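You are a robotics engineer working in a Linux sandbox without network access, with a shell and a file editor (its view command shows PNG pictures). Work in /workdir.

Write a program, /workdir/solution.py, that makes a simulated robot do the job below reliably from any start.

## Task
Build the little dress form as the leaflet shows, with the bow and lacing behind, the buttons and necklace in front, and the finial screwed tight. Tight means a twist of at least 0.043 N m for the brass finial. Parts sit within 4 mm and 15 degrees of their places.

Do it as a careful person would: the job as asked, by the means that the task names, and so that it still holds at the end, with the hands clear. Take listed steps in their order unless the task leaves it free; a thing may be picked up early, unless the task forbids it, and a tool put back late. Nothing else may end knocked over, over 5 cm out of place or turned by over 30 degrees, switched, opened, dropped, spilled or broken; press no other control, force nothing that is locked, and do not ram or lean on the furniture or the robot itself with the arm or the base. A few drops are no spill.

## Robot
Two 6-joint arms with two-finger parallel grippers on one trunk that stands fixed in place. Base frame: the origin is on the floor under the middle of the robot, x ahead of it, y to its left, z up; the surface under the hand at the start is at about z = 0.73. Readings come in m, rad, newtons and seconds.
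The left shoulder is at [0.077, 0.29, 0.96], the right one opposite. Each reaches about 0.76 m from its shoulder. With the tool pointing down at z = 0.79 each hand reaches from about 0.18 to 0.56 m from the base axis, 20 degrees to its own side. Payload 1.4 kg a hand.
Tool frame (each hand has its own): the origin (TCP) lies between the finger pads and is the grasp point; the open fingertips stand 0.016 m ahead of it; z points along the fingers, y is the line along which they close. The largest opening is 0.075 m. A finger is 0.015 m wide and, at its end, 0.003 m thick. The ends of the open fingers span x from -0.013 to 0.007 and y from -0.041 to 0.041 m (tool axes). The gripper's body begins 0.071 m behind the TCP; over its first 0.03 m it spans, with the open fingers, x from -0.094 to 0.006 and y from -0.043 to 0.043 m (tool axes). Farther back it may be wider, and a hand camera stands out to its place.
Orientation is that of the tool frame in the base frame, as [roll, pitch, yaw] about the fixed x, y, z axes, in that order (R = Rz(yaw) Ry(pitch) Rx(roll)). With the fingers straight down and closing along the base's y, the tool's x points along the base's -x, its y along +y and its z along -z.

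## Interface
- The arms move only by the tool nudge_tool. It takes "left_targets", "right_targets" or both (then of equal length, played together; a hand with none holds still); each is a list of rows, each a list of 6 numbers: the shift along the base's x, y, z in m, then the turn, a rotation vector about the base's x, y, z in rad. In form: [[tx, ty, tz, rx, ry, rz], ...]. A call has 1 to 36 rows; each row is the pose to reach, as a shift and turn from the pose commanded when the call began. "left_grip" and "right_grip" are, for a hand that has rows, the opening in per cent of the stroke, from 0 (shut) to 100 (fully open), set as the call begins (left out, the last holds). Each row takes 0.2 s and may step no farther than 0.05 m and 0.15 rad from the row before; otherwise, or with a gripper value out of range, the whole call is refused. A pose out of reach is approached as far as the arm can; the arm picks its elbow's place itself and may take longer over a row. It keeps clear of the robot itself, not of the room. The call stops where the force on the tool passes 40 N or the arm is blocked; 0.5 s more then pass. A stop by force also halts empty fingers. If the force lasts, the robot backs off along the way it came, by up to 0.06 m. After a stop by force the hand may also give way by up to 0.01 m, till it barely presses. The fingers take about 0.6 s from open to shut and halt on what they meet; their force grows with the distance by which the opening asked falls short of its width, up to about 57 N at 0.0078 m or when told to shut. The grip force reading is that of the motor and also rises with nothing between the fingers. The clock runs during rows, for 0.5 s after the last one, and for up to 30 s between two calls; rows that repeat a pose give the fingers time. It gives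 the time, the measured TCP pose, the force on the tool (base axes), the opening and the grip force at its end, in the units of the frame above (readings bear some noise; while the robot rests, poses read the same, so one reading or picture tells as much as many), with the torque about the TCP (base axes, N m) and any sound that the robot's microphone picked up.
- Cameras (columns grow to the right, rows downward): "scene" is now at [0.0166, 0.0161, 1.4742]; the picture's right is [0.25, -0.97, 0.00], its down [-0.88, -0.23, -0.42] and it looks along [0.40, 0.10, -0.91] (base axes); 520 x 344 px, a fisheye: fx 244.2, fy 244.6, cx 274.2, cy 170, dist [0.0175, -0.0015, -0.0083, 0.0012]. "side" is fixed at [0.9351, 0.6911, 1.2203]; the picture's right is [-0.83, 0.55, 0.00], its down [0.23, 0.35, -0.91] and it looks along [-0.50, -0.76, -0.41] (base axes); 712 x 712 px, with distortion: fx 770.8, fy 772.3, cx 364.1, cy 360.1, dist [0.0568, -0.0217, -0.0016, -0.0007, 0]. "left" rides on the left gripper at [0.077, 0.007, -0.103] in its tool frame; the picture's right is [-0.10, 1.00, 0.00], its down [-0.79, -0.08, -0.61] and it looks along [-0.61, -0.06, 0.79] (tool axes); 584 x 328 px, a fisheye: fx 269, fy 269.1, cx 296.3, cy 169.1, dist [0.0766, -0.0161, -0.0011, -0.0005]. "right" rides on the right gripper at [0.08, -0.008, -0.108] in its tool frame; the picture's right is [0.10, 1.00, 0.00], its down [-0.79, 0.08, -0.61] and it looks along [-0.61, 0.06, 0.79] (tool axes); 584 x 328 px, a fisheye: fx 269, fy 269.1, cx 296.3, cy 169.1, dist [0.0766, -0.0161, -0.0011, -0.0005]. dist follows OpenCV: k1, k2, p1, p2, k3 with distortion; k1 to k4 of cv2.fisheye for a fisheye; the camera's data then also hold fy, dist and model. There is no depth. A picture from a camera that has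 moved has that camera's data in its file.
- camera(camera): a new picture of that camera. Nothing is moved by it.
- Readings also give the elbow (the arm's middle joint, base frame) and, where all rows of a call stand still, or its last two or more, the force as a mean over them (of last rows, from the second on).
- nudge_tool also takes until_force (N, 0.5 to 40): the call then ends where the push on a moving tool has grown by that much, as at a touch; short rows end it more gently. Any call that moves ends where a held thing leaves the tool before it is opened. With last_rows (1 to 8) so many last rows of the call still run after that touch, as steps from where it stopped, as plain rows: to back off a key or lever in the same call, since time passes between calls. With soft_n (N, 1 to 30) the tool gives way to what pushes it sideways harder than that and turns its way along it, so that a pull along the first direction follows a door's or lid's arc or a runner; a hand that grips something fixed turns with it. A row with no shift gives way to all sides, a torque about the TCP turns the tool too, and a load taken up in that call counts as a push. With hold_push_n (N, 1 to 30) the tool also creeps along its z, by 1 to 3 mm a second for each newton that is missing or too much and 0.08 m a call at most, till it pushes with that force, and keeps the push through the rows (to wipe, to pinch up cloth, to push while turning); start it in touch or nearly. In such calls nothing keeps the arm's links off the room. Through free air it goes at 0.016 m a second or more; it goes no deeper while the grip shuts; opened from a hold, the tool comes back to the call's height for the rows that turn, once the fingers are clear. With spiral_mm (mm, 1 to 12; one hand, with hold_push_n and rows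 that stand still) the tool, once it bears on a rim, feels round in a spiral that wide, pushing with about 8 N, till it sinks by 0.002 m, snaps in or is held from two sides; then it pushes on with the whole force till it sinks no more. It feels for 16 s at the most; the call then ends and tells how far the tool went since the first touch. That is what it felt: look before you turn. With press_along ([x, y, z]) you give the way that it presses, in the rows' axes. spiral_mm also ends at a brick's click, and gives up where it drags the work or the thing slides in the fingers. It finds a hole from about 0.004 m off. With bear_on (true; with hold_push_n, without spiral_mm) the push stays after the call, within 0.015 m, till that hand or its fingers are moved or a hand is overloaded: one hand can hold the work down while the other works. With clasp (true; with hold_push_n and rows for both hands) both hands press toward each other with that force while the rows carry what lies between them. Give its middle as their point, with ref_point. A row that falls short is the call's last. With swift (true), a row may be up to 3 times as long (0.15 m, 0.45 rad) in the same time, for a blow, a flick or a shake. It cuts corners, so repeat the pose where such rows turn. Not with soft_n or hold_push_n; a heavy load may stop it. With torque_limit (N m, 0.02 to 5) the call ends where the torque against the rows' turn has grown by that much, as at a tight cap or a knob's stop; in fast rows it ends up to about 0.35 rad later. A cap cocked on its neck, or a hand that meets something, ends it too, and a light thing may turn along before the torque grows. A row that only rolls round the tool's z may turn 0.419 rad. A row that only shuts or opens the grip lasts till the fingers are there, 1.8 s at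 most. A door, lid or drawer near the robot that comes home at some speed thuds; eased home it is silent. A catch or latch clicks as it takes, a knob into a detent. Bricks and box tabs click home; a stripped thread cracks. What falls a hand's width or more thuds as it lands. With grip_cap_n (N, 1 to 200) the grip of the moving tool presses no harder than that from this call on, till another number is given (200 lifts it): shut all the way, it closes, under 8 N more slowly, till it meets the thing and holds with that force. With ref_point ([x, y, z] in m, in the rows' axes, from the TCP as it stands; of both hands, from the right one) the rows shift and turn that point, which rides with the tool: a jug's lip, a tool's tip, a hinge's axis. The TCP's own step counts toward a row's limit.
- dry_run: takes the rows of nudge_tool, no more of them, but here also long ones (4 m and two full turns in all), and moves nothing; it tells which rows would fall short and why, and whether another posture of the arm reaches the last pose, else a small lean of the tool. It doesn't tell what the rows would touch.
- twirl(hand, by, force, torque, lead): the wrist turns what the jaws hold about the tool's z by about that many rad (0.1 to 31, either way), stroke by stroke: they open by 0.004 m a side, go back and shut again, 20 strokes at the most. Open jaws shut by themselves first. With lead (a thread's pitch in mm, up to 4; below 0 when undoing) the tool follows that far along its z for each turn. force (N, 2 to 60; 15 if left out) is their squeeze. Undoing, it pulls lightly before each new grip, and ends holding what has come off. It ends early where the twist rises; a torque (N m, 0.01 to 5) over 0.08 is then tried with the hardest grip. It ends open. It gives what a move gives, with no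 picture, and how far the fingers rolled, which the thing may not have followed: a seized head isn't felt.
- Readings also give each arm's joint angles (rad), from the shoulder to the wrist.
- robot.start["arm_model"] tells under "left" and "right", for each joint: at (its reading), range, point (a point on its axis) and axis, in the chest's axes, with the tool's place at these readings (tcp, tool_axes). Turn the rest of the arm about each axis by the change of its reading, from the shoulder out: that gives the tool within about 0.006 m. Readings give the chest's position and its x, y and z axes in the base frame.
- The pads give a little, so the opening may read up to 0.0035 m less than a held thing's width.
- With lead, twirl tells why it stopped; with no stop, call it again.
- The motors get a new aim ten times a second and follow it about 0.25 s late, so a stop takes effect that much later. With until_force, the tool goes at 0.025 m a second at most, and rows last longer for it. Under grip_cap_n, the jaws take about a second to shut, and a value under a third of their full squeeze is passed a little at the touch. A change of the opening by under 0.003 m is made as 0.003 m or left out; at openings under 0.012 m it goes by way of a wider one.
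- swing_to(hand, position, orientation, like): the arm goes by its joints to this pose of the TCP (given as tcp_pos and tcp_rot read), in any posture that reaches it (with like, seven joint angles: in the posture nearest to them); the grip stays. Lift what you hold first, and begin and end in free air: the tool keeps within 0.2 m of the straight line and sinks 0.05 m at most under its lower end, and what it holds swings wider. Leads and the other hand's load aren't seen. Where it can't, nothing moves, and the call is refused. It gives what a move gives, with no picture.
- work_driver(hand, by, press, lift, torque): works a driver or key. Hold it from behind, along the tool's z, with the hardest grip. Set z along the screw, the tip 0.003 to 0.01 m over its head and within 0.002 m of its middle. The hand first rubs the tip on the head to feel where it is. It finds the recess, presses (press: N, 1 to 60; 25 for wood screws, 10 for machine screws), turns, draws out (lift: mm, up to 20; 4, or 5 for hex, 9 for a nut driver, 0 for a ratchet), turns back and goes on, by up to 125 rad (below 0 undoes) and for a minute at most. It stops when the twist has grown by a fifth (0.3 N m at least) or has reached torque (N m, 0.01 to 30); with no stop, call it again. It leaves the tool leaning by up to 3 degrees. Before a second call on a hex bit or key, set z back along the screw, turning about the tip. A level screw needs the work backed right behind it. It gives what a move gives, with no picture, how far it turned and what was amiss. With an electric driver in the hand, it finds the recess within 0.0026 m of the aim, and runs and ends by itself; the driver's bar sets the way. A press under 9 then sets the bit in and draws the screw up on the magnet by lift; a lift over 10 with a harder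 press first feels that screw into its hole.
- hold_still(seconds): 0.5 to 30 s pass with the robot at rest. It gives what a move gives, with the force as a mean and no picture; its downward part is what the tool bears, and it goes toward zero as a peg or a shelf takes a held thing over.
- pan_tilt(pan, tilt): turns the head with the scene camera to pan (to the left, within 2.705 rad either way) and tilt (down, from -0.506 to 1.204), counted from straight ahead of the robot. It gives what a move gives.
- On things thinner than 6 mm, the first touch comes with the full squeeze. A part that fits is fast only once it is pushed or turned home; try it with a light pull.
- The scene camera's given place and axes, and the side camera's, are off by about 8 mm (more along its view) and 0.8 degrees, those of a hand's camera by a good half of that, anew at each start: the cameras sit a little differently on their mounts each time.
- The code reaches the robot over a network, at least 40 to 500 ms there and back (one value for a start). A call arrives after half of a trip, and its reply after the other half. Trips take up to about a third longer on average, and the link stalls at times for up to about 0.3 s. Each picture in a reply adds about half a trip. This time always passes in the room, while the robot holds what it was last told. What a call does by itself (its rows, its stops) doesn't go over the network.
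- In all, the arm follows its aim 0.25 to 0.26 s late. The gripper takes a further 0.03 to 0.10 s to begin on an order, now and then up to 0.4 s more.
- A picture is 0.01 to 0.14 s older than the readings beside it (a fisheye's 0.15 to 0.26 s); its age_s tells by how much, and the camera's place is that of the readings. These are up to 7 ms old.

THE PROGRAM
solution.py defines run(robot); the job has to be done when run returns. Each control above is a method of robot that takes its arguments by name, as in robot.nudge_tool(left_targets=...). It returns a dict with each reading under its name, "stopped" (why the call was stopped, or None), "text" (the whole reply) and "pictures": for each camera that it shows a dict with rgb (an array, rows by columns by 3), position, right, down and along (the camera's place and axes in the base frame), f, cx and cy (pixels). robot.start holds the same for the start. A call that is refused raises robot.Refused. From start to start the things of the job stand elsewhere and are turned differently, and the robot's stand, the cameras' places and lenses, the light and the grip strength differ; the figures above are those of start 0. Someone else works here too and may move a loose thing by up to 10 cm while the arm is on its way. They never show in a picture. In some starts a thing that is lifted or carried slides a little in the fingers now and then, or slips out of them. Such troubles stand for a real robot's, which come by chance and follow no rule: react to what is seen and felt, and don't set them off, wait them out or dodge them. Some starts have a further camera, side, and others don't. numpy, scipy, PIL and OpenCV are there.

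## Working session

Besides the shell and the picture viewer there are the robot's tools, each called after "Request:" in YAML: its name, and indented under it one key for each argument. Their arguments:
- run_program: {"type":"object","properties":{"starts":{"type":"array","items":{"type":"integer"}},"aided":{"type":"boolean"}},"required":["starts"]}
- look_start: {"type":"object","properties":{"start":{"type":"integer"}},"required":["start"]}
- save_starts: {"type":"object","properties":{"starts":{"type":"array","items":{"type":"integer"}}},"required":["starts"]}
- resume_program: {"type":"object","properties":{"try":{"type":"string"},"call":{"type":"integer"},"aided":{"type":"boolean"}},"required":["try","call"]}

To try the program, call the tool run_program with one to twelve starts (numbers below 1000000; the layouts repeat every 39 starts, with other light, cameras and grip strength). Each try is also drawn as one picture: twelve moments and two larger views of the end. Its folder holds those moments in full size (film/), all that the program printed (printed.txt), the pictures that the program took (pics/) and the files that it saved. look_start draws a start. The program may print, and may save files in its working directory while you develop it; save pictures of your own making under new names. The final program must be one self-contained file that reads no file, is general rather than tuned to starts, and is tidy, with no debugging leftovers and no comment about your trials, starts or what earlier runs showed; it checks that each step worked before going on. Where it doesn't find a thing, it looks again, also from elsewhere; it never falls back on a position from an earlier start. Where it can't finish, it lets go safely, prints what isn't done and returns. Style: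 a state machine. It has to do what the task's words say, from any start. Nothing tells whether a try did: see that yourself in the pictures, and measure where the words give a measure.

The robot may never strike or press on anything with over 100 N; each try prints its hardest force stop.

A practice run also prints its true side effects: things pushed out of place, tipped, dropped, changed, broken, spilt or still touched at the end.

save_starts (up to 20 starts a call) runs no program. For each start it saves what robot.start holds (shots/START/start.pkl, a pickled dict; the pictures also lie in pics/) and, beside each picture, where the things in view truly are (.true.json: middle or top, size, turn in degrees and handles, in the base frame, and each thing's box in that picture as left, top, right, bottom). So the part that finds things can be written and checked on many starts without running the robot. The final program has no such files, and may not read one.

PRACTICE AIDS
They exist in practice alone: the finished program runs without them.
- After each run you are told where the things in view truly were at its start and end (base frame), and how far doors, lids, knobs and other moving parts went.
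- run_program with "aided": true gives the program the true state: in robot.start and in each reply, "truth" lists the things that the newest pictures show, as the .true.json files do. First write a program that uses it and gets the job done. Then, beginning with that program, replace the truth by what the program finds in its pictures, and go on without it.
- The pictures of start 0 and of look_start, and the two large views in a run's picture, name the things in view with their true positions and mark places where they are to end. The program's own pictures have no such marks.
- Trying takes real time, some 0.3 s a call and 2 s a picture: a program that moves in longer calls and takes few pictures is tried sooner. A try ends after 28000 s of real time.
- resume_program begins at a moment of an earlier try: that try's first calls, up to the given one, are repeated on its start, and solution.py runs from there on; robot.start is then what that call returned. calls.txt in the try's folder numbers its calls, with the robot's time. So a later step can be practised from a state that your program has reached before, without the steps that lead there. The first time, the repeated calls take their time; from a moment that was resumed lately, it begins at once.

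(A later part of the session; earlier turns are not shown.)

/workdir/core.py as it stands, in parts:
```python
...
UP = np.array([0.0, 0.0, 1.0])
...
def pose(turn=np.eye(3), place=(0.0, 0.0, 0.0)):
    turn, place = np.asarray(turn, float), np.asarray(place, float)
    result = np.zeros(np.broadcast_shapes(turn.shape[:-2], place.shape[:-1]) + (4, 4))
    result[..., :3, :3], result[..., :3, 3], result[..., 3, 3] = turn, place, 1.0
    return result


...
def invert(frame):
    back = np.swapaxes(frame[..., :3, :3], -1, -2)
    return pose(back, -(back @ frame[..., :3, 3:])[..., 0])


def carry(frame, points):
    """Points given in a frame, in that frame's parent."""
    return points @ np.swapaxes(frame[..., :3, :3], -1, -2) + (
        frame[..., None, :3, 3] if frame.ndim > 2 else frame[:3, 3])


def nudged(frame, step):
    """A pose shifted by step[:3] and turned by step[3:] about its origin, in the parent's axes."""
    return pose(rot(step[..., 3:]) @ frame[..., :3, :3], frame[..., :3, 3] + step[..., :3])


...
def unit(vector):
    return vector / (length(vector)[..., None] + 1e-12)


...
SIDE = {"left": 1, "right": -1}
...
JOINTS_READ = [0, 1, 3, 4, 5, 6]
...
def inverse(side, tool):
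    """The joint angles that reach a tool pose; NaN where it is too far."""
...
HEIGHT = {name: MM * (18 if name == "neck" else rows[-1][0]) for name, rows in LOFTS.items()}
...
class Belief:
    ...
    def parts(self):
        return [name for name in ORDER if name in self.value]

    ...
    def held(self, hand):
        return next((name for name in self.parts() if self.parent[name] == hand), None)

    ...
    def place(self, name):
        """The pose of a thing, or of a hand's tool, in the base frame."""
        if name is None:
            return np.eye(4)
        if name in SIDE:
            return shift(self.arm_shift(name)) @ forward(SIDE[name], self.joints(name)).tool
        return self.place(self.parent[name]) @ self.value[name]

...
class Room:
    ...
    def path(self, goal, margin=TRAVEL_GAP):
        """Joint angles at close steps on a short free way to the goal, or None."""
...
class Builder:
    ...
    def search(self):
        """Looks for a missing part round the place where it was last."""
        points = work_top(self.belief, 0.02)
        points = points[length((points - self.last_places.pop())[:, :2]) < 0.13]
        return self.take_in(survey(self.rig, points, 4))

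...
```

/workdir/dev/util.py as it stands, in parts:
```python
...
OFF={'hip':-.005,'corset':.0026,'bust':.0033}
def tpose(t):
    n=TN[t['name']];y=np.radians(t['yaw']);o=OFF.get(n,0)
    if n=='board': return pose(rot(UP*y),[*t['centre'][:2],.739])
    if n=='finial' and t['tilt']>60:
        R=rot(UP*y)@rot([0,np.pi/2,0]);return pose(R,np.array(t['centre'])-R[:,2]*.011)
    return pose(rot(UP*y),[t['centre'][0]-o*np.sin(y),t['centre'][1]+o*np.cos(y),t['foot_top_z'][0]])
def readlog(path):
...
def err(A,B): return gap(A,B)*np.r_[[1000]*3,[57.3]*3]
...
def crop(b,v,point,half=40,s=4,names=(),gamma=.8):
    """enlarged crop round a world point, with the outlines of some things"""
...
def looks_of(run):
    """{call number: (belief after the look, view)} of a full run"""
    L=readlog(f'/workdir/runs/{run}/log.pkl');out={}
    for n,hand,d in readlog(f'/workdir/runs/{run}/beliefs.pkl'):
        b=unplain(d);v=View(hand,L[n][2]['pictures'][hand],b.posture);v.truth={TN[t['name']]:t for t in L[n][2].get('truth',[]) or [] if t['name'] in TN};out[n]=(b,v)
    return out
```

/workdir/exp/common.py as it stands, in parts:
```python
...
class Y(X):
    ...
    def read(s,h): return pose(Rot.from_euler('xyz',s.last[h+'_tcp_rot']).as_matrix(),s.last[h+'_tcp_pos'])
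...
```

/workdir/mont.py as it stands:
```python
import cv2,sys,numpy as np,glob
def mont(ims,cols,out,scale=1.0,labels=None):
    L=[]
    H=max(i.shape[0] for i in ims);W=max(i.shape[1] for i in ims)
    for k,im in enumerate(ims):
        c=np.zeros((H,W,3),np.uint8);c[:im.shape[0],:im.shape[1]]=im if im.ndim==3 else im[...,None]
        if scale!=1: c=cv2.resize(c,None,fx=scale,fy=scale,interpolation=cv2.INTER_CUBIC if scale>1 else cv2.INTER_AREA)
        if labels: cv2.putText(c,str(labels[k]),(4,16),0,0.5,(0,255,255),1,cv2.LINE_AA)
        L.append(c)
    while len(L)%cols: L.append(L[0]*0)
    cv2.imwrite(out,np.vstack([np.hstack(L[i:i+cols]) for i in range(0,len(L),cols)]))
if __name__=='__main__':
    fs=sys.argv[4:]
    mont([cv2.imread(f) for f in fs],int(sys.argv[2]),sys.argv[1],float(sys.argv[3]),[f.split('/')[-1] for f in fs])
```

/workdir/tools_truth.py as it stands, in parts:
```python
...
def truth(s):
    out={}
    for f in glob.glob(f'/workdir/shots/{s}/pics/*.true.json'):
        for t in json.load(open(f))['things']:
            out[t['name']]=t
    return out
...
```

View /tmp/v.png

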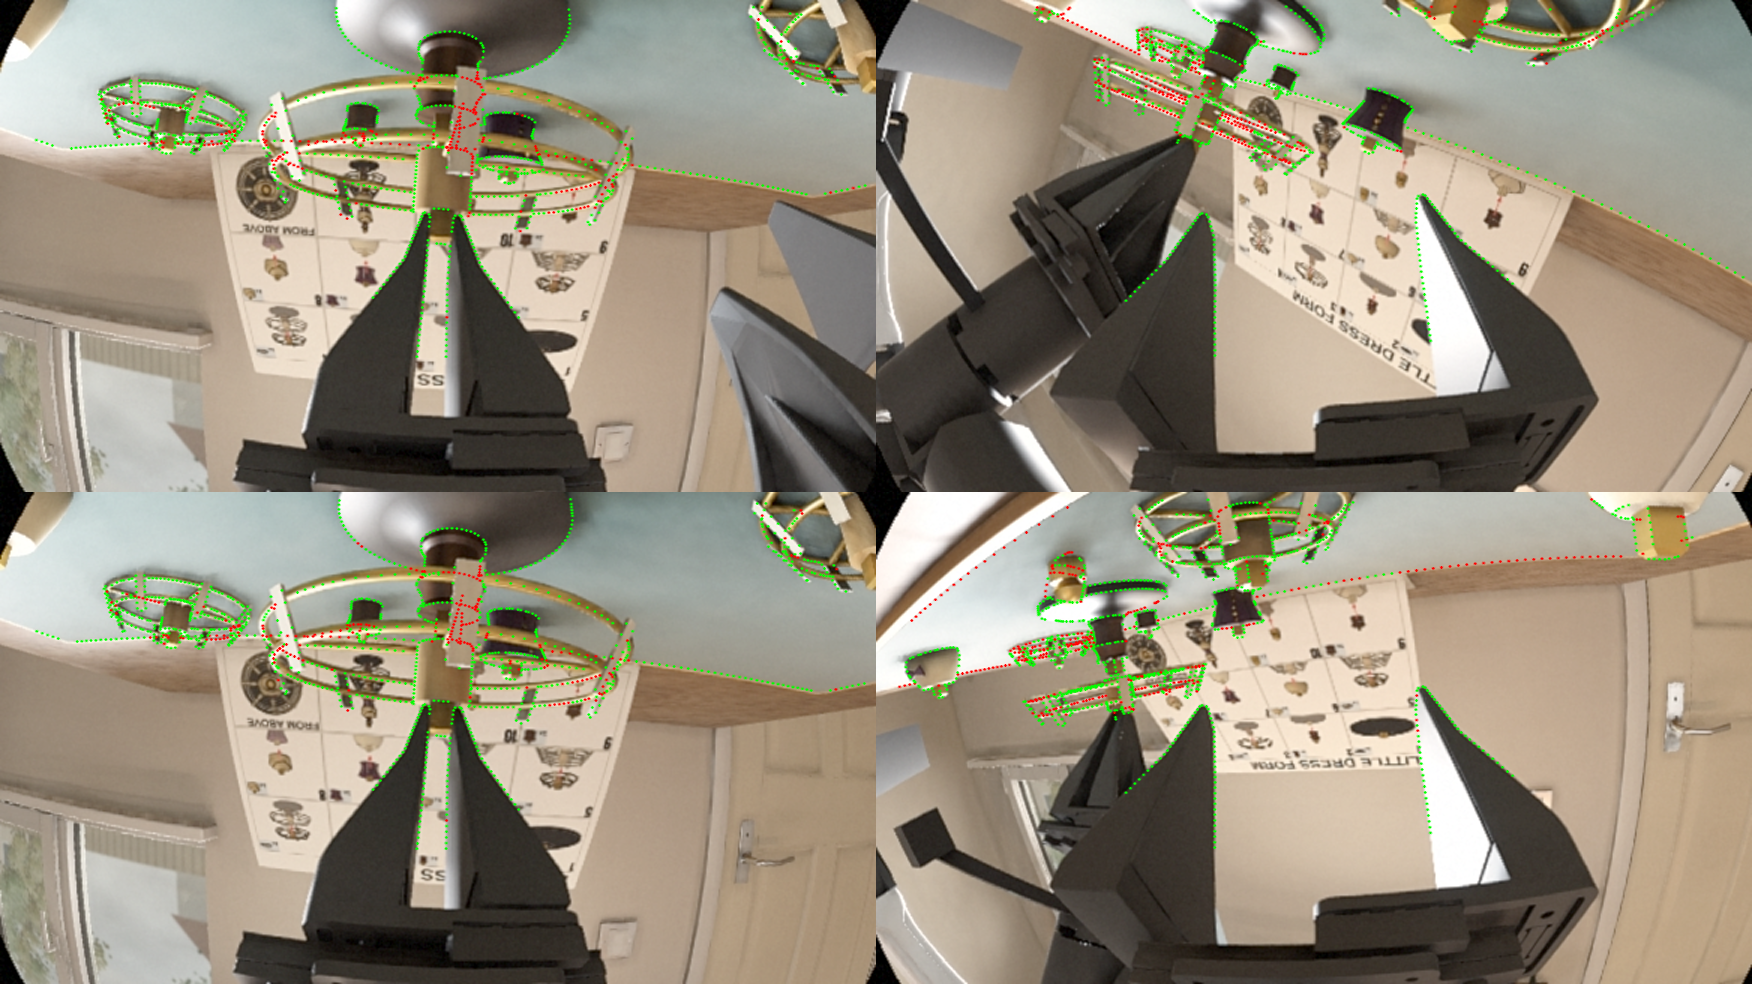

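```bash
cd /workdir; cat > dev/s_lower.py <<'EOF'
import sys,re,glob
for f in sorted(sum((glob.glob(f'/workdir/runs/{p}*/notes.txt') for p in sys.argv[1:]),[])):
    L=open(f).read().split('\n');name='';out=[];infit=False;seq=[]
    for i,l in enumerate(L):
        m=re.search(r'STATE fetch (\w+)',l)
        if m: name=m.group(1)[:3]
        if 'STATE' in l:
            if infit:
                last=max([k for k,x in enumerate(seq) if x[0]=='look' and any(y[0]=='glide' for y in seq[k:]) and not any(y[0]=='grip' for y in seq[:k])]+[0])
                g=[]
                for x in seq[last+1:]:
                    if x[0]!='glide': break
                    g.append(x[1])
                n=sum(1 for x in seq[:last] if x[0]=='glide')
                out.append(f"{name}{n}:"+'>'.join(f'{(a[0]**2+a[1]**2)**.5:.1f}/{a[2]:.1f}' for a in g)+('!' if 'recover' in l else ''))
            infit='STATE fit' in l;seq=[]
        elif infit:
            k=l.split('] ',1)[1].split()[0] if '] ' in l else ''
            seq.append((k,[float(x) for x in re.search(r'miss \[(.*?)\]',l).group(1).split()] if k=='glide' else None))
    print(f.split('/')[-2],' '.join(out))
EOF
python dev/s_lower.py 028; sed -n '241,266p' runs/028_start0/notes.txt | cut -c1-100
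```

```text
028_start0 col2:0.5/2.9! col3:0.4/-0.7>0.1/0.1 lar1:0.9/0.6>0.4/-0.7 mid1:0.9/-0.8>0.9/1.3 sma5:1.4/2.0! sma2:0.9/1.8>0.6/0.4 hip5:0.9/2.2>0.7/0.7 cor1:1.2/0.8>0.5/1.9 bus2:1.4/1.3>0.9/-0.2 nec2:2.4/-1.1>0.6/-0.7
028_start10 col3:1.2/3.0! col2:0.2/-0.4>0.9/0.8 lar2:1.5/1.3>0.7/0.3 mid1:0.2/-0.2>0.6/-0.1 sma3:0.9/1.5>0.5/0.1 hip1:1.0/-0.3>0.2/-0.0 cor2:0.7/-0.8>1.5/1.6 bus2:0.4/0.6>0.4/1.3 nec3:1.4/2.3>2.1/3.1! nec1:0.8/1.2>0.8/0.3 fin3:0.4/0.5
028_start2 col2:0.2/0.9>0.2/0.5 lar2:0.5/1.3>0.4/0.7 mid4:0.5/1.4>0.7/-1.0 sma2:0.3/0.6>0.7/1.2 hip2:0.5/0.1>0.7/0.9 cor3:0.4/1.3>0.4/-0.7 bus2:0.4/0.3>0.7/0.4 nec3:1.3/2.4>8.2/6.4! nec2:0.9/-1.0>0.8/0.5 fin2:1.1/3.2! fin4:0.9/1.6
028_start24 col3:1.7/3.7! col2:1.0/1.8>0.7/5.7! col3:0.4/1.8>0.3/-0.5 lar2:0.2/1.2>0.6/0.7 mid1:0.1/1.4>0.6/0.0 sma3:0.4/0.6>0.7/0.9 hip2:0.5/0.6>1.1/0.4 cor1:0.6/0.9>0.4/0.2 bus1:0.9/-0.7>0.2/0.9 nec2:0.4/1.8>0.8/0.2 fin3:1.1/0.8
028_start5 col1:0.5/2.0>0.6/0.6 lar2:0.9/2.7! lar1:0.4/2.0>2.1/6.4! lar2:0.5/1.0>0.0/0.5 mid2:0.5/0.4>0.2/-0.4 sma4:0.9/2.4>1.5/-0.4 hip2:0.5/-0.7>0.0/0.5 cor1:0.5/-0.1>0.5/1.0 bus2:0.7/0.0>0.2/-0.4 nec2:0.8/-0.8>0.4/-0.5
028_start7 col2:0.3/-0.2>0.4/0.1 lar1:0.6/0.6>0.6/-0.4 mid1:0.4/0.2>0.2/0.6 sma1:0.2/0.8>1.0/-0.1 hip1:0.6/-0.4>0.1/0.3 cor2:0.3/0.0>0.3/0.2 bus1:0.4/-0.3>0.5/0.5 nec1:0.9/0.9>0.8/-0.4
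[213 t351 c75] STATE fit 
[214 t356 c75] travel l off [ 0.2  0.9 -1.7  0.8  0.3  0.5]
[215 t360 c75] travel r off [-0.2 -0.4 -0.   0.6  0.  -0.5]
[215 t360 c75] watch True
[216 t360 c76] look l boa:0.68/0.60/120 col:0.90/0.54/20 lar:0.71/0.48/250 mid:0.74/0.53/332 sma:0.7
[217 t360 c76] look r rig:0.99/0.93/108 boa:0.60/0.42/65 lar:0.57/0.38/70 mid:0.84/0.60/234 sma:0.80
[218 t362 c76] glide l miss [-2.   0.8 -2.2] [ 0.4  0.1 -0. ]
[219 t362 c76] look l boa:0.63/0.56/116 col:0.74/0.36/81 lar:0.74/0.50/305 mid:0.75/0.48/388 sma:0.8
[220 t362 c76] look r rig:0.98/0.88/109 boa:0.58/0.41/65 lar:0.57/0.34/72 mid:0.83/0.61/236 sma:0.73
[221 t364 c76] glide l miss [ 1.2 -0.4  1. ] [-0.2 -0.3 -0.2]
[222 t364 c76] look l boa:0.68/0.59/117 col:0.83/0.42/73 lar:0.76/0.53/291 mid:0.74/0.49/377 sma:0.7
[223 t364 c77] look r rig:0.98/0.91/109 boa:0.59/0.41/65 lar:0.58/0.34/71 mid:0.81/0.58/239 sma:0.69
[224 t366 c77] glide l miss [ 0.7  0.9 -0.7] [ 0.1  0.  -0.1]
[225 t366 c77] look l boa:0.60/0.54/117 col:0.73/0.35/76 lar:0.72/0.48/302 mid:0.74/0.48/383 sma:0.7
[226 t366 c77] look r rig:0.95/0.84/109 boa:0.58/0.41/66 lar:0.57/0.38/72 mid:0.83/0.60/241 sma:0.70
[227 t368 c77] glide l miss [-0.3 -0.   0.7] [-0.1  0.1  0.1]
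[228 t368 c77] look l boa:0.66/0.56/115 col:0.76/0.35/75 lar:0.76/0.53/293 mid:0.72/0.49/381 sma:0.7
[229 t368 c77] look r rig:0.98/0.92/109 boa:0.60/0.43/66 lar:0.60/0.38/71 mid:0.81/0.59/242 sma:0.71
[230 t370 c77] glide l miss [-1.6  0.2 -2. ] [ 0.1  0.5 -0.1]
[231 t370 c78] look l boa:0.59/0.53/116 col:0.78/0.40/76 lar:0.73/0.50/302 mid:0.71/0.46/385 sma:0.8
[232 t370 c78] look r rig:0.93/0.85/109 boa:0.59/0.43/66 lar:0.61/0.40/72 mid:0.82/0.60/240 sma:0.69
[233 t372 c78] glide l miss [ 0.3 -1.4  2. ] [-0.3 -0.2 -0.2]
[234 t372 c78] look l boa:0.66/0.57/115 col:0.81/0.41/71 lar:0.76/0.51/289 mid:0.72/0.49/380 sma:0.7
[235 t372 c78] look r rig:0.99/0.92/109 boa:0.61/0.42/66 lar:0.59/0.41/73 mid:0.82/0.62/241 sma:0.70
[235 t372 c78] STATE recover the small hoop can't be lined up @line_up:2131 < fit:2146 < fit:2482 < 
[236 t374 c78] glide l miss [ 0.5 -0.7  1.5] [-0.3 -0.4  0. ]
```

```bash
cd /workdir/dev; cat > s_arm.py <<'EOF'
from util import *
run,h,a,z=sys.argv[1],sys.argv[2],int(sys.argv[3]),int(sys.argv[4])
L=readlog(f'/workdir/runs/{run}/log.pkl');r=L[0][2]
def rp(r): return pose(Rotation.from_euler('xyz',r[h+'_tcp_rot']).as_matrix(),r[h+'_tcp_pos'])
cmd=rp(r);pc=cmd;pq=None;pqc=None
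for i,(name,k,r) in enumerate(L):
    if name!='nudge_tool': continue
    q=np.array(r[h+'_joint angles'])[JOINTS_READ]
    if h+'_targets' in k:
        cmd=nudged(cmd,np.array(k[h+'_targets'][-1]))
    qc=inverse(SIDE[h],cmd)
    if a<=i<=z: print(i,len(k.get(h+'_targets',[])),'dcmd',err(pc,cmd)[:3],'dread',err(pr,rp(r))[:3],'read-cmd',err(cmd,rp(r))[:3],'| dqc',(qc-pqc)*57.3,'dq',(q-pq)*57.3,'F',np.array(r[h+'_ft_force']))
    pc=cmd;pr=rp(r);pq=q;pqc=qc
EOF
python s_arm.py 028_start0 left 214 253; cat t_creep.py | head -30
```

```text
214 15 dcmd [ -45.84 -196.79   92.23] dread [ -44.7 -198.    96.6] read-cmd [ 0.45 -1.74  1.74] | dqc [ 13.2   -1.82 -14.91  -4.72 -36.31 -70.82] dq [ 13.29  -1.72 -15.87  -4.3  -35.93 -70.31] F [-4.   3.9 -1.4]
215 0 dcmd [0. 0. 0.] dread [0.1 0.  0. ] read-cmd [ 0.55 -1.74  1.74] | dqc [0. 0. 0. 0. 0. 0.] dq [0. 0. 0. 0. 0. 0.] F [-3.4  2.4 -0.7]
218 5 dcmd [  0.13   1.66 -25.07] dread [ -2.4   3.1 -28.6] read-cmd [-1.98 -0.3  -1.8 ] | dqc [-0.34 -0.53  6.71 -6.18 -0.69  0.14] dq [-0.29 -1.2   8.37 -6.82 -0.57 -0.11] F [ 5.6 -4.9 -0.3]
221 3 dcmd [2.49 1.19 1.92] dread [4.6 0.4 4.5] read-cmd [ 0.12 -1.09  0.78] | dqc [-0.27  0.42 -1.21  0.82 -0.06  0.13] dq [-0.4   0.52 -1.6   0.69 -0.29 -0.11] F [-5.5  4.8 -1. ]
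224 2 dcmd [-2.66 -1.93 -0.61] dread [-2.9 -0.5 -2.6] read-cmd [-0.12  0.35 -1.21] | dqc [ 0.34 -0.25  0.6  -0.34  0.13  0.09] dq [ 0.29 -0.11  0.52 -0.17  0.11  0.  ] F [ 2.6 -2.   0.5]
227 2 dcmd [-1.27 -2.52  1.62] dread [-1.5 -3.   3.1] read-cmd [-0.35 -0.13  0.27] | dqc [ 0.27  0.05 -0.4   0.22  0.04  0.07] dq [ 0.29  0.   -0.52  0.4   0.    0.23] F [ 3.5 -2.8  0.6]
230 2 dcmd [ 0.97  1.54 -0.39] dread [-0.2  2.3 -2.6] read-cmd [-1.51  0.63 -1.94] | dqc [-0.1  -0.26  0.6  -0.46  0.25 -0.08] dq [-0.17 -0.06  0.63 -0.23  0.    0.  ] F [ 5.2 -3.7  0. ]
233 2 dcmd [1.47 0.51 0.73] dread [ 2.  -1.3  3.4] read-cmd [-0.98 -1.18  0.73] | dqc [-0.08  0.31 -0.77  0.49  0.17 -0.03] dq [ 0.    0.17 -0.92  0.29  0.06 -0.11] F [-4.4  3.4 -0.9]
236 7 dcmd [-0.6  -0.89 40.94] dread [-1.1 -0.8 40.4] read-cmd [-1.48 -1.1   0.19] | dqc [  0.05   0.86 -10.85   9.8   -0.2   -0.05] dq [ 0.17  0.4  -9.91  9.11  0.11  0.  ] F [-4.5  3.7 -1.4]
237 0 dcmd [0. 0. 0.] dread [ 0.  -0.1  0. ] read-cmd [-1.48 -1.2   0.19] | dqc [0. 0. 0. 0. 0. 0.] dq [ 0.    0.   -0.06  0.    0.    0.  ] F [-3.3  4.  -1. ]
238 3 dcmd [  0.32   1.19 -15.5 ] dread [  0.6   2.  -19.6] read-cmd [-1.2  -0.38 -3.91] | dqc [-0.   -1.07  5.53 -4.48  0.36 -0.1 ] dq [-0.11 -0.4   5.1  -4.01  0.23  0.  ] F [ 5.7 -3.7 -0.2]
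239 0 dcmd [0. 0. 0.] dread [-0.1  0.   0. ] read-cmd [-1.3  -0.38 -3.91] | dqc [0. 0. 0. 0. 0. 0.] dq [0. 0. 0. 0. 0. 0.] F [ 3.5 -3.4  0.9]
242 5 dcmd [  1.05   0.6  -24.68] dread [  0.8   1.6 -23.6] read-cmd [-1.55  0.62 -2.83] | dqc [-0.14  0.18  5.2  -5.19 -0.13 -0.06] dq [-0.17 -0.29  5.9  -5.56 -0.11 -0.11] F [-2.7  1.1 -0.3]
245 2 dcmd [ 0.73 -0.17  0.02] dread [ 0.3 -0.3  1. ] read-cmd [-1.98  0.49 -1.85] | dqc [-0.02  0.26 -0.49  0.25  0.04 -0.04] dq [ 0.    0.   -0.23  0.    0.11  0.  ] F [-2.7  1.5 -1.2]
248 4 dcmd [-0.12 -0.19 -9.04] dread [ 0.3 -0.5 -7.4] read-cmd [-1.56  0.18 -0.21] | dqc [ 0.06  0.18  1.71 -1.83  0.12 -0.04] dq [ 0.    0.17  1.49 -1.83  0.    0.  ] F [ 1.  -0.2  0.2]
249 4 dcmd [-0.44  0.2  -6.79] dread [-0.4 -0.4 -7. ] read-cmd [-1.52 -0.42 -0.42] | dqc [ 0.03  0.28  0.93 -0.97  0.05 -0.03] dq [ 0.11  0.74  0.11 -0.29  0.29  0.  ] F [ 0.  -1.1  0.4]
250 1 dcmd [0. 0. 0.] dread [-0.2  0.2 -1.7] read-cmd [-1.72 -0.22 -2.12] | dqc [0. 0. 0. 0. 0. 0.] dq [ 0.06 -0.23  0.69 -0.57  0.    0.  ] F [ 3.4 -3.4  0.1]
251 7 dcmd [-0.8  -0.18 39.32] dread [ 1.5 -0.6 42. ] read-cmd [ 0.59 -0.64  0.56] | dqc [ 0.11  0.05 -9.05  9.06  0.19  0.06] dq [-0.06 -0.17 -9.    8.6   0.   -0.06] F [-4.2  3.4 -0.8]
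from util import *
np.set_printoptions(precision=3)
def cam(p): return pose(rot(rotvec(np.stack([p[x] for x in ('right','down','along')],-1))),p['position'])
def tcp(r,h): return pose(Rotation.from_euler('xyz',r[h+'_tcp_rot']).as_matrix(),r[h+'_tcp_pos'])
for s in (0,1,2,3):
    st=pickle.load(open(f'/workdir/shots/{s}/start.pkl','rb'))
    for h in SIDE: print(s,h,err(camera_mount(SIDE[h]),invert(tcp(st,h))@cam(st['pictures'][h])))
print(st['pictures']['left']['position'],st['pictures']['left']['right'],st['left_tcp_pos'],st['left_tcp_rot'],st['left_joint angles'])
for run in ['018_start2']:
    L=readlog(f'/workdir/runs/{run}/log.pkl');out={h:[] for h in SIDE};o2={h:[] for h in SIDE}
    for name,k,r in L:
        if 't' in r:
            last=r
            for h in SIDE: o2[h].append(err(forward(SIDE[h],np.array(last[h+'_joint angles'])[JOINTS_READ]).tool,tcp(r,h)))
        if name=='camera' and k['camera'] in SIDE:
            h=k['camera'];out[h].append(err(camera_mount(SIDE[h]),invert(tcp(last,h))@cam(r['pictures'][h])))
    for h in SIDE:
        a=np.array(out[h]);print(run,h,len(a),'median',np.median(a,0),'sd',a.std(0),'max',abs(a-np.median(a,0)).max(0))
        a=np.array(o2[h]);print('   fk',np.median(a,0),'sd',a.std(0),'max',abs(a-np.median(a,0)).max(0))
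```

```bash
cd /workdir; sed -n '244,264p' runs/028_start0/notes.txt | sed 's/look \(.\).*||/look \1/' | cut -c1-200; echo; grep -n -B22 "neck doesn't go on" runs/028_start2/notes.txt | sed 's/look \(.\).* \(nec:[^ ]*\).*||/look \1 \2/' | cut -c1-200
```

```text
[215 t360 c75] watch True
[216 t360 c76] look l foo(4.1,0.5,0.7|-1|0/0) lar(3.7,0.7,0.6|-0|0/0) mid(3.6,0.2,0.5|-0|0/0) sma(3.9,0.7,0.5|0|0/1)
[217 t360 c76] look r foo(4.0,0.4,0.7|-1|0/0) lar(3.6,0.6,0.6|-0|0/0) mid(3.5,0.1,0.5|-0|0/0) sma(4.2,1.0,0.4|0|1/1)
[218 t362 c76] glide l miss [-2.   0.8 -2.2] [ 0.4  0.1 -0. ]
[219 t362 c76] look l foo(4.0,0.4,0.7|-1|0/0) lar(3.6,0.7,0.6|-0|0/0) mid(3.5,0.2,0.5|-0|0/0) sma(4.6,-0.4,-0.3|-0|0/1)
[220 t362 c76] look r foo(4.0,0.4,0.7|-1|0/0) lar(3.6,0.6,0.6|-0|0/0) mid(3.5,0.1,0.5|-0|0/0) sma(4.7,0.4,-0.1|-0|0/1)
[221 t364 c76] glide l miss [ 1.2 -0.4  1. ] [-0.2 -0.3 -0.2]
[222 t364 c76] look l foo(3.9,0.4,0.7|-1|0/0) lar(3.6,0.6,0.6|-0|0/0) mid(3.5,0.1,0.5|-0|0/0) sma(4.2,-0.0,-0.8|-0|0/0)
[223 t364 c77] look r foo(3.9,0.4,0.7|-1|0/0) lar(3.6,0.5,0.6|-0|0/0) mid(3.5,0.0,0.5|-0|0/0) sma(4.6,0.9,-1.0|-0|0/0)
[224 t366 c77] glide l miss [ 0.7  0.9 -0.7] [ 0.1  0.  -0.1]
[225 t366 c77] look l foo(3.9,0.3,0.7|-1|0/0) lar(3.6,0.5,0.6|-0|0/0) mid(3.5,0.0,0.5|-0|0/0) sma(4.8,0.2,-0.0|-0|0/0)
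[226 t366 c77] look r foo(3.9,0.3,0.7|-1|0/0) lar(3.6,0.5,0.6|-0|0/0) mid(3.5,0.0,0.5|-0|0/0) sma(5.1,1.1,-0.0|-0|0/0)
[227 t368 c77] glide l miss [-0.3 -0.   0.7] [-0.1  0.1  0.1]
[228 t368 c77] look l foo(3.9,0.3,0.7|-1|0/0) lar(3.6,0.5,0.6|-0|0/0) mid(3.4,0.0,0.5|-0|0/0) sma(4.7,0.2,-0.1|-0|0/0)
[229 t368 c77] look r foo(3.9,0.3,0.7|-1|0/0) lar(3.6,0.5,0.6|-0|0/0) mid(3.4,-0.0,0.5|-0|0/0) sma(4.6,0.7,-0.3|-0|0/0)
[230 t370 c77] glide l miss [-1.6  0.2 -2. ] [ 0.1  0.5 -0.1]
[231 t370 c78] look l foo(3.9,0.4,0.7|-1|0/0) lar(3.6,0.5,0.6|-0|0/0) mid(3.4,0.0,0.5|-0|0/0) sma(4.5,-0.8,-0.4|-0|0/1)
[232 t370 c78] look r foo(3.9,0.3,0.7|-1|0/0) lar(3.6,0.5,0.6|-1|0/0) mid(3.4,0.0,0.5|-0|0/0) sma(4.5,0.1,-0.2|-0|0/1)
[233 t372 c78] glide l miss [ 0.3 -1.4  2. ] [-0.3 -0.2 -0.2]
[234 t372 c78] look l foo(3.9,0.4,0.7|-1|0/0) lar(3.6,0.5,0.6|-0|0/0) mid(3.4,-0.0,0.5|-0|0/0) sma(4.3,-0.1,-0.7|-0|0/0)
[235 t372 c78] look r foo(3.9,0.3,0.7|-1|0/0) lar(3.6,0.4,0.6|-1|0/0) mid(3.4,-0.0,0.5|-0|0/0) sma(4.0,0.1,-1.0|-0|0/0)

309-[275 t390 c66] travel l off [-0.1 -0.1  0.2 -0.4  0.1  0. ]
310-[276 t396 c66] travel r off [-0.  -0.   0.2 -0.3 -0.   0.1]
311-[277 t400 c67] travel l off [ 0.  -0.7  0.1  1.   0.  -0.4]
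312-[277 t400 c67] watch True
313-[278 t400 c67] look r nec:0.98/0.78/58 foo(-2.9,1.3,0.8|0|0/0) cor(-3.1,1.3,-0.0|2|0/0) bus(-2.7,0.9,-0.0|2|0/0) nec(-1.9,4.7,3.3|24|42/41)
314-[279 t400 c68] socket -18.089407107923478 0.47231925
315-[280 t404 c68] travel r off [ 0.1 -0.2  0.5 -0.6 -0.2  0.1]
316-[281 t408 c68] travel l off [ 0.  -0.3  0.1 -0.1 -0.4 -0. ]
317-[281 t408 c68] watch True
318-[282 t408 c68] look r nec:0.94/0.72/58 foo(-2.9,1.4,0.8|0|0/0) cor(-2.9,1.3,-0.1|2|0/0) bus(-2.5,0.9,-0.1|1|0/0) nec(-0.4,5.6,-3.4|1|0/0)
319-[283 t408 c68] look l nec:0.46/0.34/41 foo(-3.0,1.4,0.8|0|0/0) cor(-3.0,1.3,-0.1|2|0/0) bus(-2.5,1.0,-0.2|1|0/0) nec(-0.5,5.7,-3.4|1|0/0)
320-[284 t410 c68] glide r miss [-0.5 -1.2 -0.6] [-0.1  0.4 -0.2]
321-[285 t410 c69] look r nec:0.94/0.73/59 foo(-2.9,1.4,0.8|0|0/0) cor(-3.0,1.4,-0.1|1|0/0) bus(-2.5,1.0,-0.2|1|0/0) nec(-0.6,6.2,-2.9|1|0/0)
322-[286 t410 c69] look l nec:0.46/0.18/49 foo(-3.0,1.4,0.8|0|0/0) cor(-3.0,1.5,-0.2|1|0/0) bus(-2.5,1.1,-0.3|1|1/0) nec(-0.6,6.2,-2.9|1|0/0)
323-[287 t412 c69] glide r miss [-0.1 -1.  -0.4] [-0.1  0.2 -0.2]
324-[288 t412 c69] look r nec:0.95/0.74/57 foo(-2.9,1.4,0.7|0|0/0) cor(-3.0,1.5,-0.2|1|0/0) bus(-2.5,1.2,-0.3|1|0/0) nec(-0.0,6.9,-3.9|1|0/1)
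325-[289 t412 c69] look l nec:0.52/0.17/46 foo(-2.9,1.4,0.7|0|0/0) cor(-3.0,1.6,-0.2|1|0/0) bus(-2.5,1.3,-0.4|1|1/0) nec(-0.5,6.1,-3.0|1|1/1)
326-[290 t414 c70] glide r miss [ 0.4  0.1 -0.8] [-0.1  0.2  0.2]
327-[291 t414 c70] look r nec:0.96/0.75/59 foo(-2.9,1.4,0.7|0|0/0) cor(-3.0,1.6,-0.2|0|0/0) bus(-2.5,1.3,-0.4|1|0/0) nec(-0.9,6.5,-3.3|0|0/0)
328-[292 t414 c70] look l nec:0.46/0.24/46 foo(-2.9,1.4,0.7|0|0/0) cor(-3.0,1.6,-0.3|0|0/0) bus(-2.5,1.4,-0.5|1|1/0) nec(-0.9,6.6,-3.3|0|0/0)
329-[293 t416 c70] glide r miss [1.1 0.6 2.4] [ 0.3 -0.5  0.1]
330-[294 t417 c70] glide r miss [6.8 4.6 6.4] [ 1.3 -2.   0.2]
331:[294 t417 c70] STATE recover the neck doesn't go on @lower:2140 < fit:2148 < fit:2482 < g:2592
```

```bash
cd /workdir; sed -n '292,309p' runs/028_start2/notes.txt | sed 's/look \(.\).* \(nec:[^ ]*\).*|| foo\([^ ]*\).* nec/look \1 \2 foo\3 nec/' | cut -c1-200; cd dev; cat > v_crop.py <<'EOF'
from util import *
run,name=sys.argv[1:3];name=name.replace('_',' ');Ls=looks_of(run);ims=[];lab=[]
for n in map(int,sys.argv[3:]):
    b,v=Ls[n];p=carry(b.place(name),HEIGHT[name]/2*UP);ims.append(crop(b,v,p,50,4,b.parts()));lab.append(f'{n}{v.hand[0]}')
mont(ims,4,'/tmp/v.png',labels=lab)
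EOF
python v_crop.py 028_start2 neck 270 273 278 282 283 286 289 292
```

```text
[261 t371 c64] glide r miss [-0.7 -0.2  0.4] [-0.   0.1  0.1]
[262 t372 c64] grip r 28 -> 27.9
[263 t374 c64] glide r miss [1.5 0.5 0.7] [ 0.3 -0.6  0. ]
[264 t374 c64] look r rig:0.98/0.78/108 boa:0.99/0.95/114 hip:0.92/0.56/28 cor:0.80/0.56/51 bus:0.89/0.67/104 || foo(-3.1,1.3,0.8|0|0/0) hip(-2.6,1.6,0.1|-1|1/0) cor(-2.9,1.4,-0.0|2|0/0) bus(-2.4,1.2,
[265 t374 c64] look l lef:0.97/0.81/109 boa:0.97/0.89/102 hip:0.94/0.85/30 cor:0.98/0.77/69 bus:0.97/0.72/101 || foo(-3.0,1.3,0.8|0|0/0) hip(-2.6,1.7,0.1|0|1/0) cor(-3.0,1.3,-0.1|2|0/0) bus(-2.7,1.0,0
[265 t374 c64] STATE decide 
[265 t374 c64] STATE fetch neck right ease 0.96 tilt 35 skew 30 seat
[266 t379 c64] travel r off [-0.1 -0.2  0.1 -0.3 -0.3  0.3]
[267 t379 c65] look r nec:0.87/0.64/92 foo(-2.9,1.3,0.8|0|0/0) nec(-3.0,1.4,-0.5|-11|0/0)
[268 t381 c65] glide r miss [ 0.1 -0.4  0. ] [ 0.2 -0.1  0.1]
[269 t381 c65] look r nec:0.94/0.63/92 foo(-2.9,1.3,0.8|0|0/0) nec(-2.8,1.9,-0.5|-11|0/0)
[270 t383 c65] glide r miss [-0.  -0.5  0.5] [ 0.2 -0.2  0.1]
[271 t383 c65] look r nec:0.94/0.60/91 foo(-2.9,1.3,0.8|0|0/0) nec(-2.9,2.1,-0.5|-11|0/0)
[272 t384 c65] grip r 0 -> 21.4
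[273 t386 c65] glide r miss [-0.7 -0.1 -1.9] [-0.   0.2  0. ]
[274 t386 c65] look r nec:0.96/0.72/57 foo(-2.9,1.3,0.8|0|0/0) nec(-2.8,5.0,-1.2|20|0/0)
[274 t386 c65] STATE fit 
[275 t390 c66] travel l off [-0.1 -0.1  0.2 -0.4  0.1  0. ]Traceback (most recent call last):
  File "/workdir/dev/v_crop.py", line 4, in <module>
    b,v=Ls[n];p=carry(b.place(name),HEIGHT[name]/2*UP);ims.append(crop(b,v,p,50,4,b.parts()));lab.append(f'{n}{v.hand[0]}')
        ~~^^^
KeyError: 270
```

View /tmp/v.png

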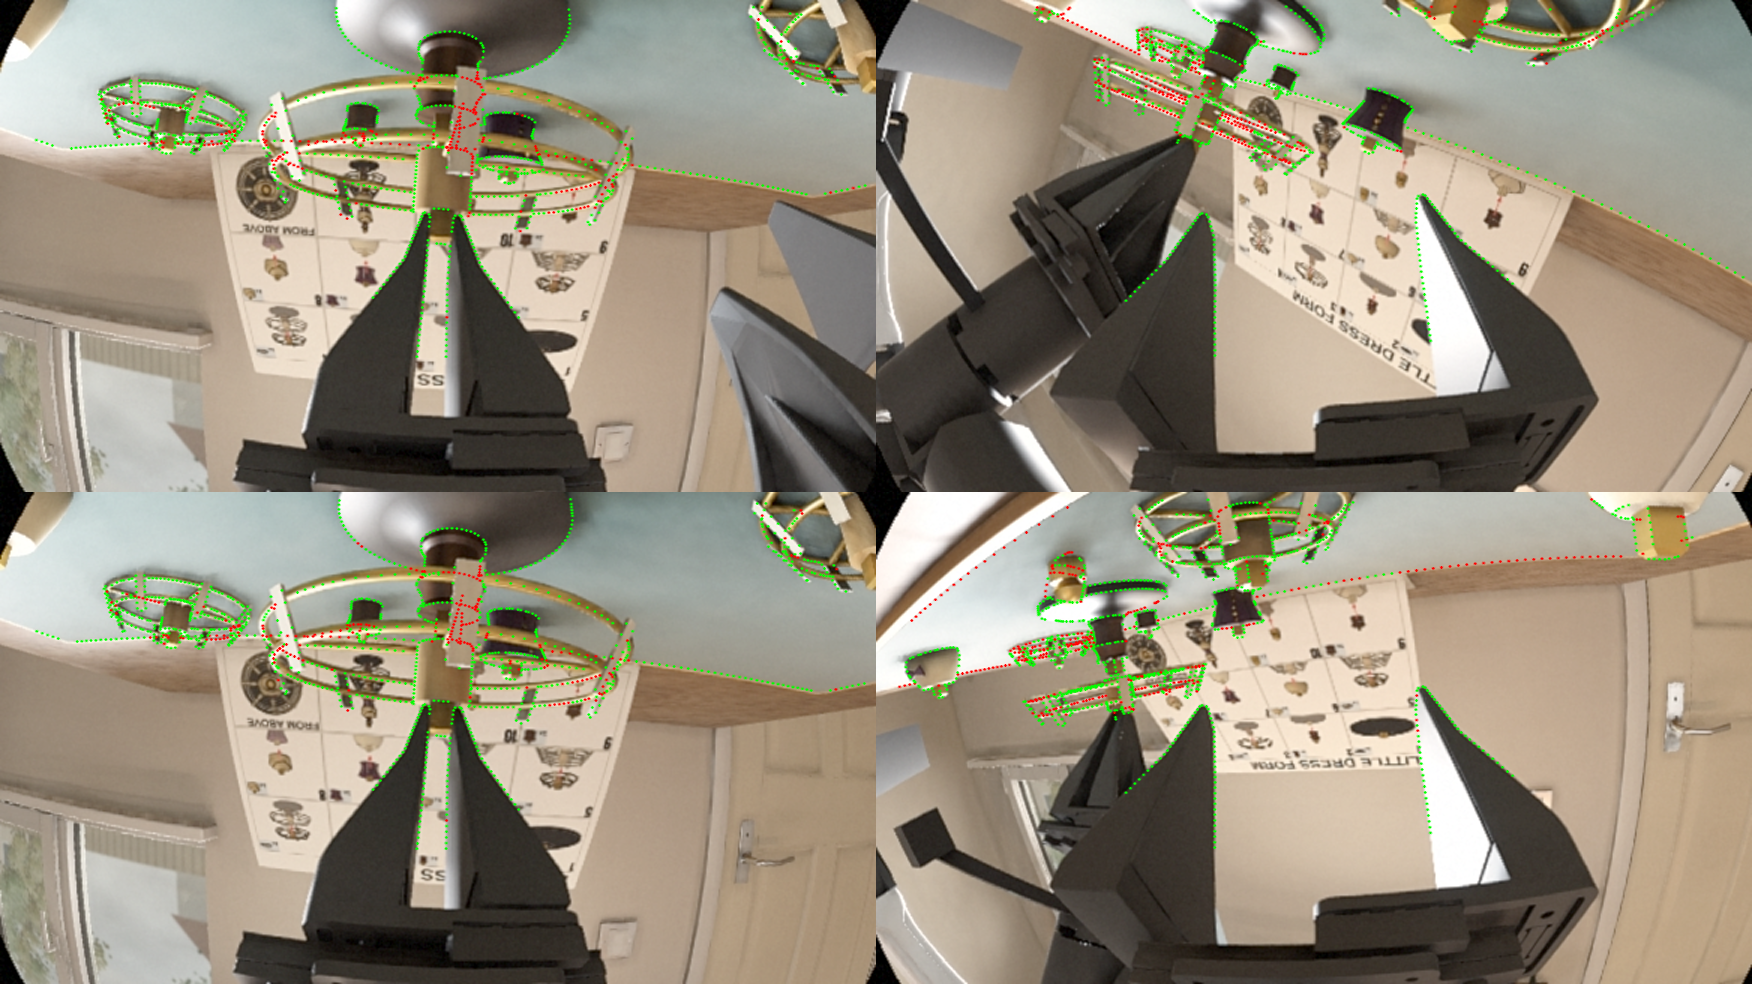

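```bash
cd /workdir/dev; python v_crop.py 028_start2 neck 271 274 278 282 283 286 289 292
```

```text
(no output)
```

View /tmp/v.png

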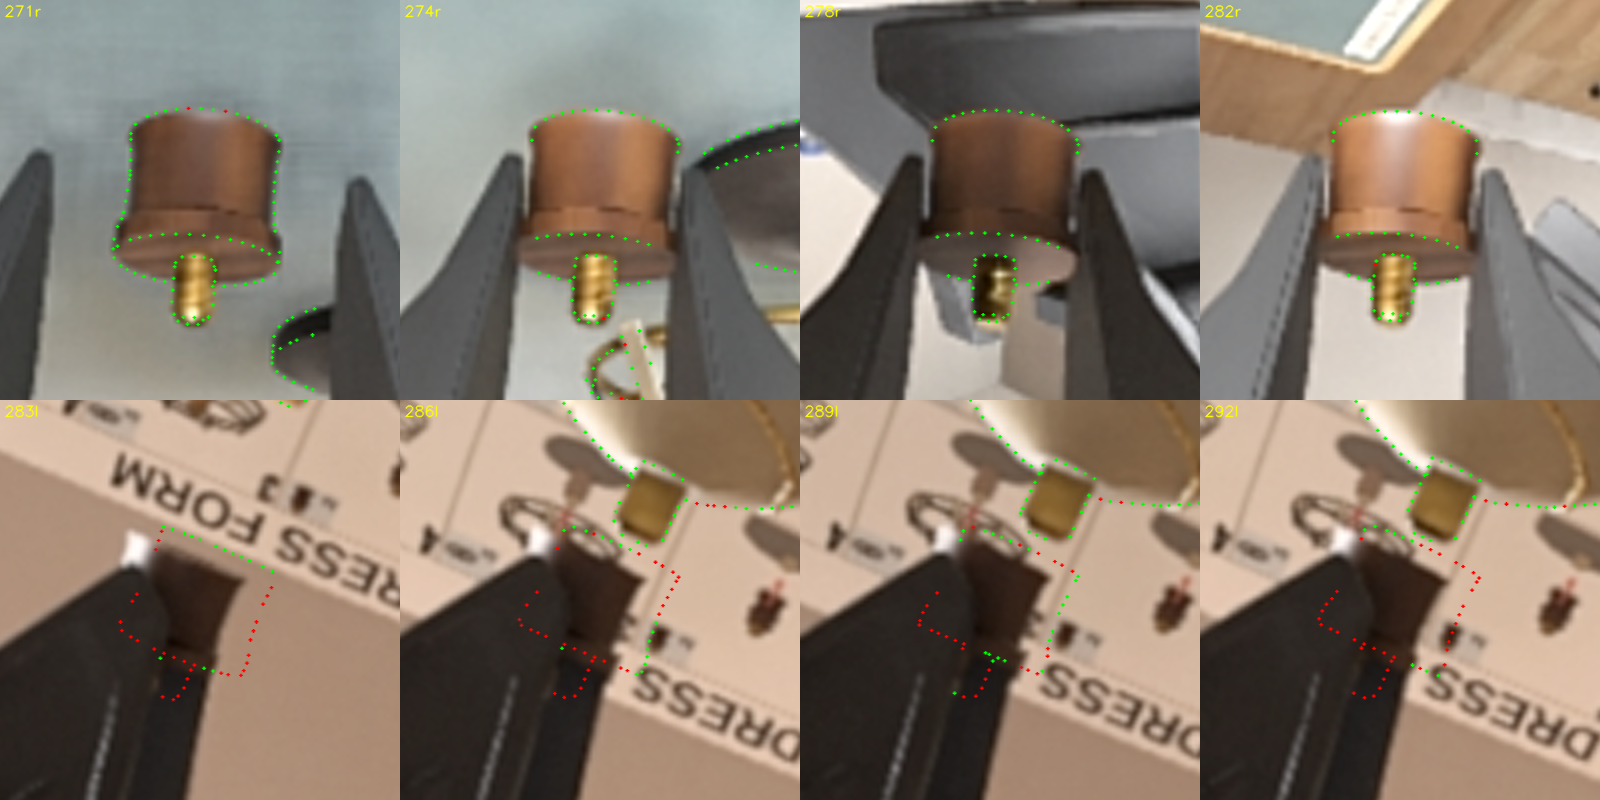

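```bash
cd /workdir/dev; cat > /tmp/t2.py <<'EOF'
from util import *
import glob
# held-part error along the own camera's line of sight, at the first look after each pick
OFFS=OFF
for run in sorted(os.path.basename(p) for p in glob.glob('/workdir/runs/028_*')):
    Ls=looks_of(run);prev=None;o=[]
    def e(b,v,n):
        if n not in v.truth or 'foot' not in Tf: return None
        h=HEIGHT[n]+(0 if n=='finial' else .008 if n=='neck' else .011)
        c=carry(b.place(n),np.array([0,-OFF.get(n,0),h/2]))-np.array(v.truth[n]['centre'])
        return c-(b.place('foot')[:3,3]-tpose(Tf['foot'])[:3,3])
    Tf={}
    keys=sorted(Ls)
    for i,k in enumerate(keys):
        b,v=Ls[k];Tf|=v.truth;n=b.held(v.hand)
        if n and not Ls[keys[i-1]][0].held(v.hand):
            pb,pv=Ls[keys[i-1]];e0,e1=e(pb,pv,n),e(b,v,n)
            if e0 is None or e1 is None: continue
            ray=unit(b.place(n)[:3,3]-b.place(v.camera)[:3,3])
            before=invert(pb.place(v.hand))@pb.place(n);d=carry(b.value[n],HEIGHT[n]/2*UP)-carry(before,HEIGHT[n]/2*UP)
            o.append(f'{n[:3]}{k} {e0@ray*1000:.1f}>{e1@ray*1000:.1f}'+str(np.round(d*1000,1)))
    print(run,'; '.join(o))
EOF
cp /tmp/t2.py s_depth.py; python s_depth.py
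```

```text
028_start0 nec37 -0.1>5.2[-3.   0.6  3.4]; bus61 -2.1>-1.3[-0.7 -0.1 -0. ]; bus83 0.5>-1.0[ 1.7 -0.   0.3]; hip102 0.4>1.5[-0.5  0.1  0.3]; col121 -1.1>0.3[-0.4  0.1  0.1]; lar163 -1.7>-2.3[ 1.2  0.5 -1.7]; mid187 -0.8>-0.3[ 1.  -0.6 -0.4]; sma213 0.3>-0.3[-0.3 -0.4 -0. ]; hip264 -0.7>0.1[-0.3  0.5  0.5]; cor304 0.1>-0.6[-0.4 -0.8 -0.2]; bus327 -1.2>-1.4[ 0.2  0.  -1.5]; nec355 0.8>5.1[-2.6 -0.1  3.9]
028_start10 fin65 -0.2>-3.2[1.3 0.5 1.9]; col86 -0.4>0.0[-0.2  1.1  0.9]; lar127 -0.3>-0.1[-0.1  0.6 -1.2]; mid153 -0.6>-0.7[-0.1 -0.3 -1.2]; sma181 -0.0>0.0[-0.4 -0.6 -0.3]; hip214 -2.9>-0.9[-1.4  0.5  1.4]; cor238 0.7>1.7[-0.7 -0.2 -0.2]; bus266 -1.1>-2.6[ 0.8  0.1 -1.9]; nec297 3.4>4.5[-0.2  0.2  0.7]; fin349 3.0>4.6[-1.5 -1.1  1.2]; fin369 2.3>4.8[-1.6 -0.9  1. ]
028_start2 fin37 0.6>1.4[-0.6 -0.4 -0.4]; bus56 -0.9>-0.5[-0.1 -0.6 -0.2]; col73 -1.2>-0.7[-1.1 -0.5 -0.4]; lar98 -0.8>-0.8[-0.5  0.1 -0.3]; mid123 -0.9>-0.2[-0.3 -0.7 -0.8]; sma158 0.0>-0.5[ 0.1 -0.7 -0.4]; hip189 2.7>0.5[ 1.   1.  -1.5]; cor215 0.1>1.6[-0.3  0.4  0.3]; bus248 -2.0>-2.0[ 0.2  0.3 -0.6]; nec274 1.0>3.9[-1.6 -0.3  1.7]; fin327 3.8>4.4[-0.7  0.2  0.6]
028_start24 fin41 -2.5>1.4[-1.1 -0.6  2.9]; fin62 -0.2>-0.0[0.2 1.1 0. ]; nec79 -0.2>1.7[-0.7 -0.8  1.4]; bus101 -0.2>-1.2[0.5 1.1 1. ]; hip124 -0.2>1.5[-0.1  0.1  0.7]; col141 -0.8>-0.3[-0.7 -1.1 -0.6]; lar204 -1.2>-0.6[-1.9  0.  -0.4]; mid236 -0.9>-0.8[4.5 0.3 3.2]; sma260 -0.5>-0.9[ 0.1 -0.4 -0.7]; hip293 -1.0>1.3[ 0.2 -0.7  0.7]; cor324 0.4>-0.6[ 2.9 -1.8  2.4]; bus347 -0.5>0.1[-0.2  0.5  0.4]; nec373 2.6>3.0[-1.5  0.5 -0.7]; fin409 2.5>4.0[-1.   0.2  1.1]
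028_start5 col41 0.0>0.5[ 0.3  0.3 -0. ]; lar69 1.1>0.8[-1.7 -0.6  0.7]; mid118 -0.2>0.3[ 0.5 -0.1 -0.3]; sma146 0.2>-0.1[ 0.1 -0.5 -0.7]; hip178 0.4>-0.8[ 0.5  0.3 -1.1]; cor203 0.3>-0.8[ 0.6  0.  -1.4]; bus225 -0.3>-0.4[-0.4 -0.  -1.2]; nec255 0.7>3.8[-1.1 -0.5  1.6]
028_start7 fin64 -7.8>-8.2[-0.4 -0.7 -0.2]; fin91 -1.0>0.5[-0.9 -0.4  0.2]; bus113 -0.8>-0.8[-3.1  2.8 -3.7]; col131 0.4>-0.1[ 0.4  0.4 -1.1]; lar157 0.7>1.3[-0.  -0.1 -0.3]; mid179 0.1>1.4[-0.3  0.  -0.5]; sma203 -1.9>-2.6[-0.8 -0.3 -2.2]; hip225 -0.6>-0.5[ 0.9  0.1 -2. ]; cor248 0.6>1.0[-0.4  0.2  0.3]; bus276 -1.3>1.2[-0.7  0.4  2.2]; nec298 1.1>4.8[-2.   0.1  2. ]; fin337 5.3>5.7[ 1.5  0.9 -0.2]
```

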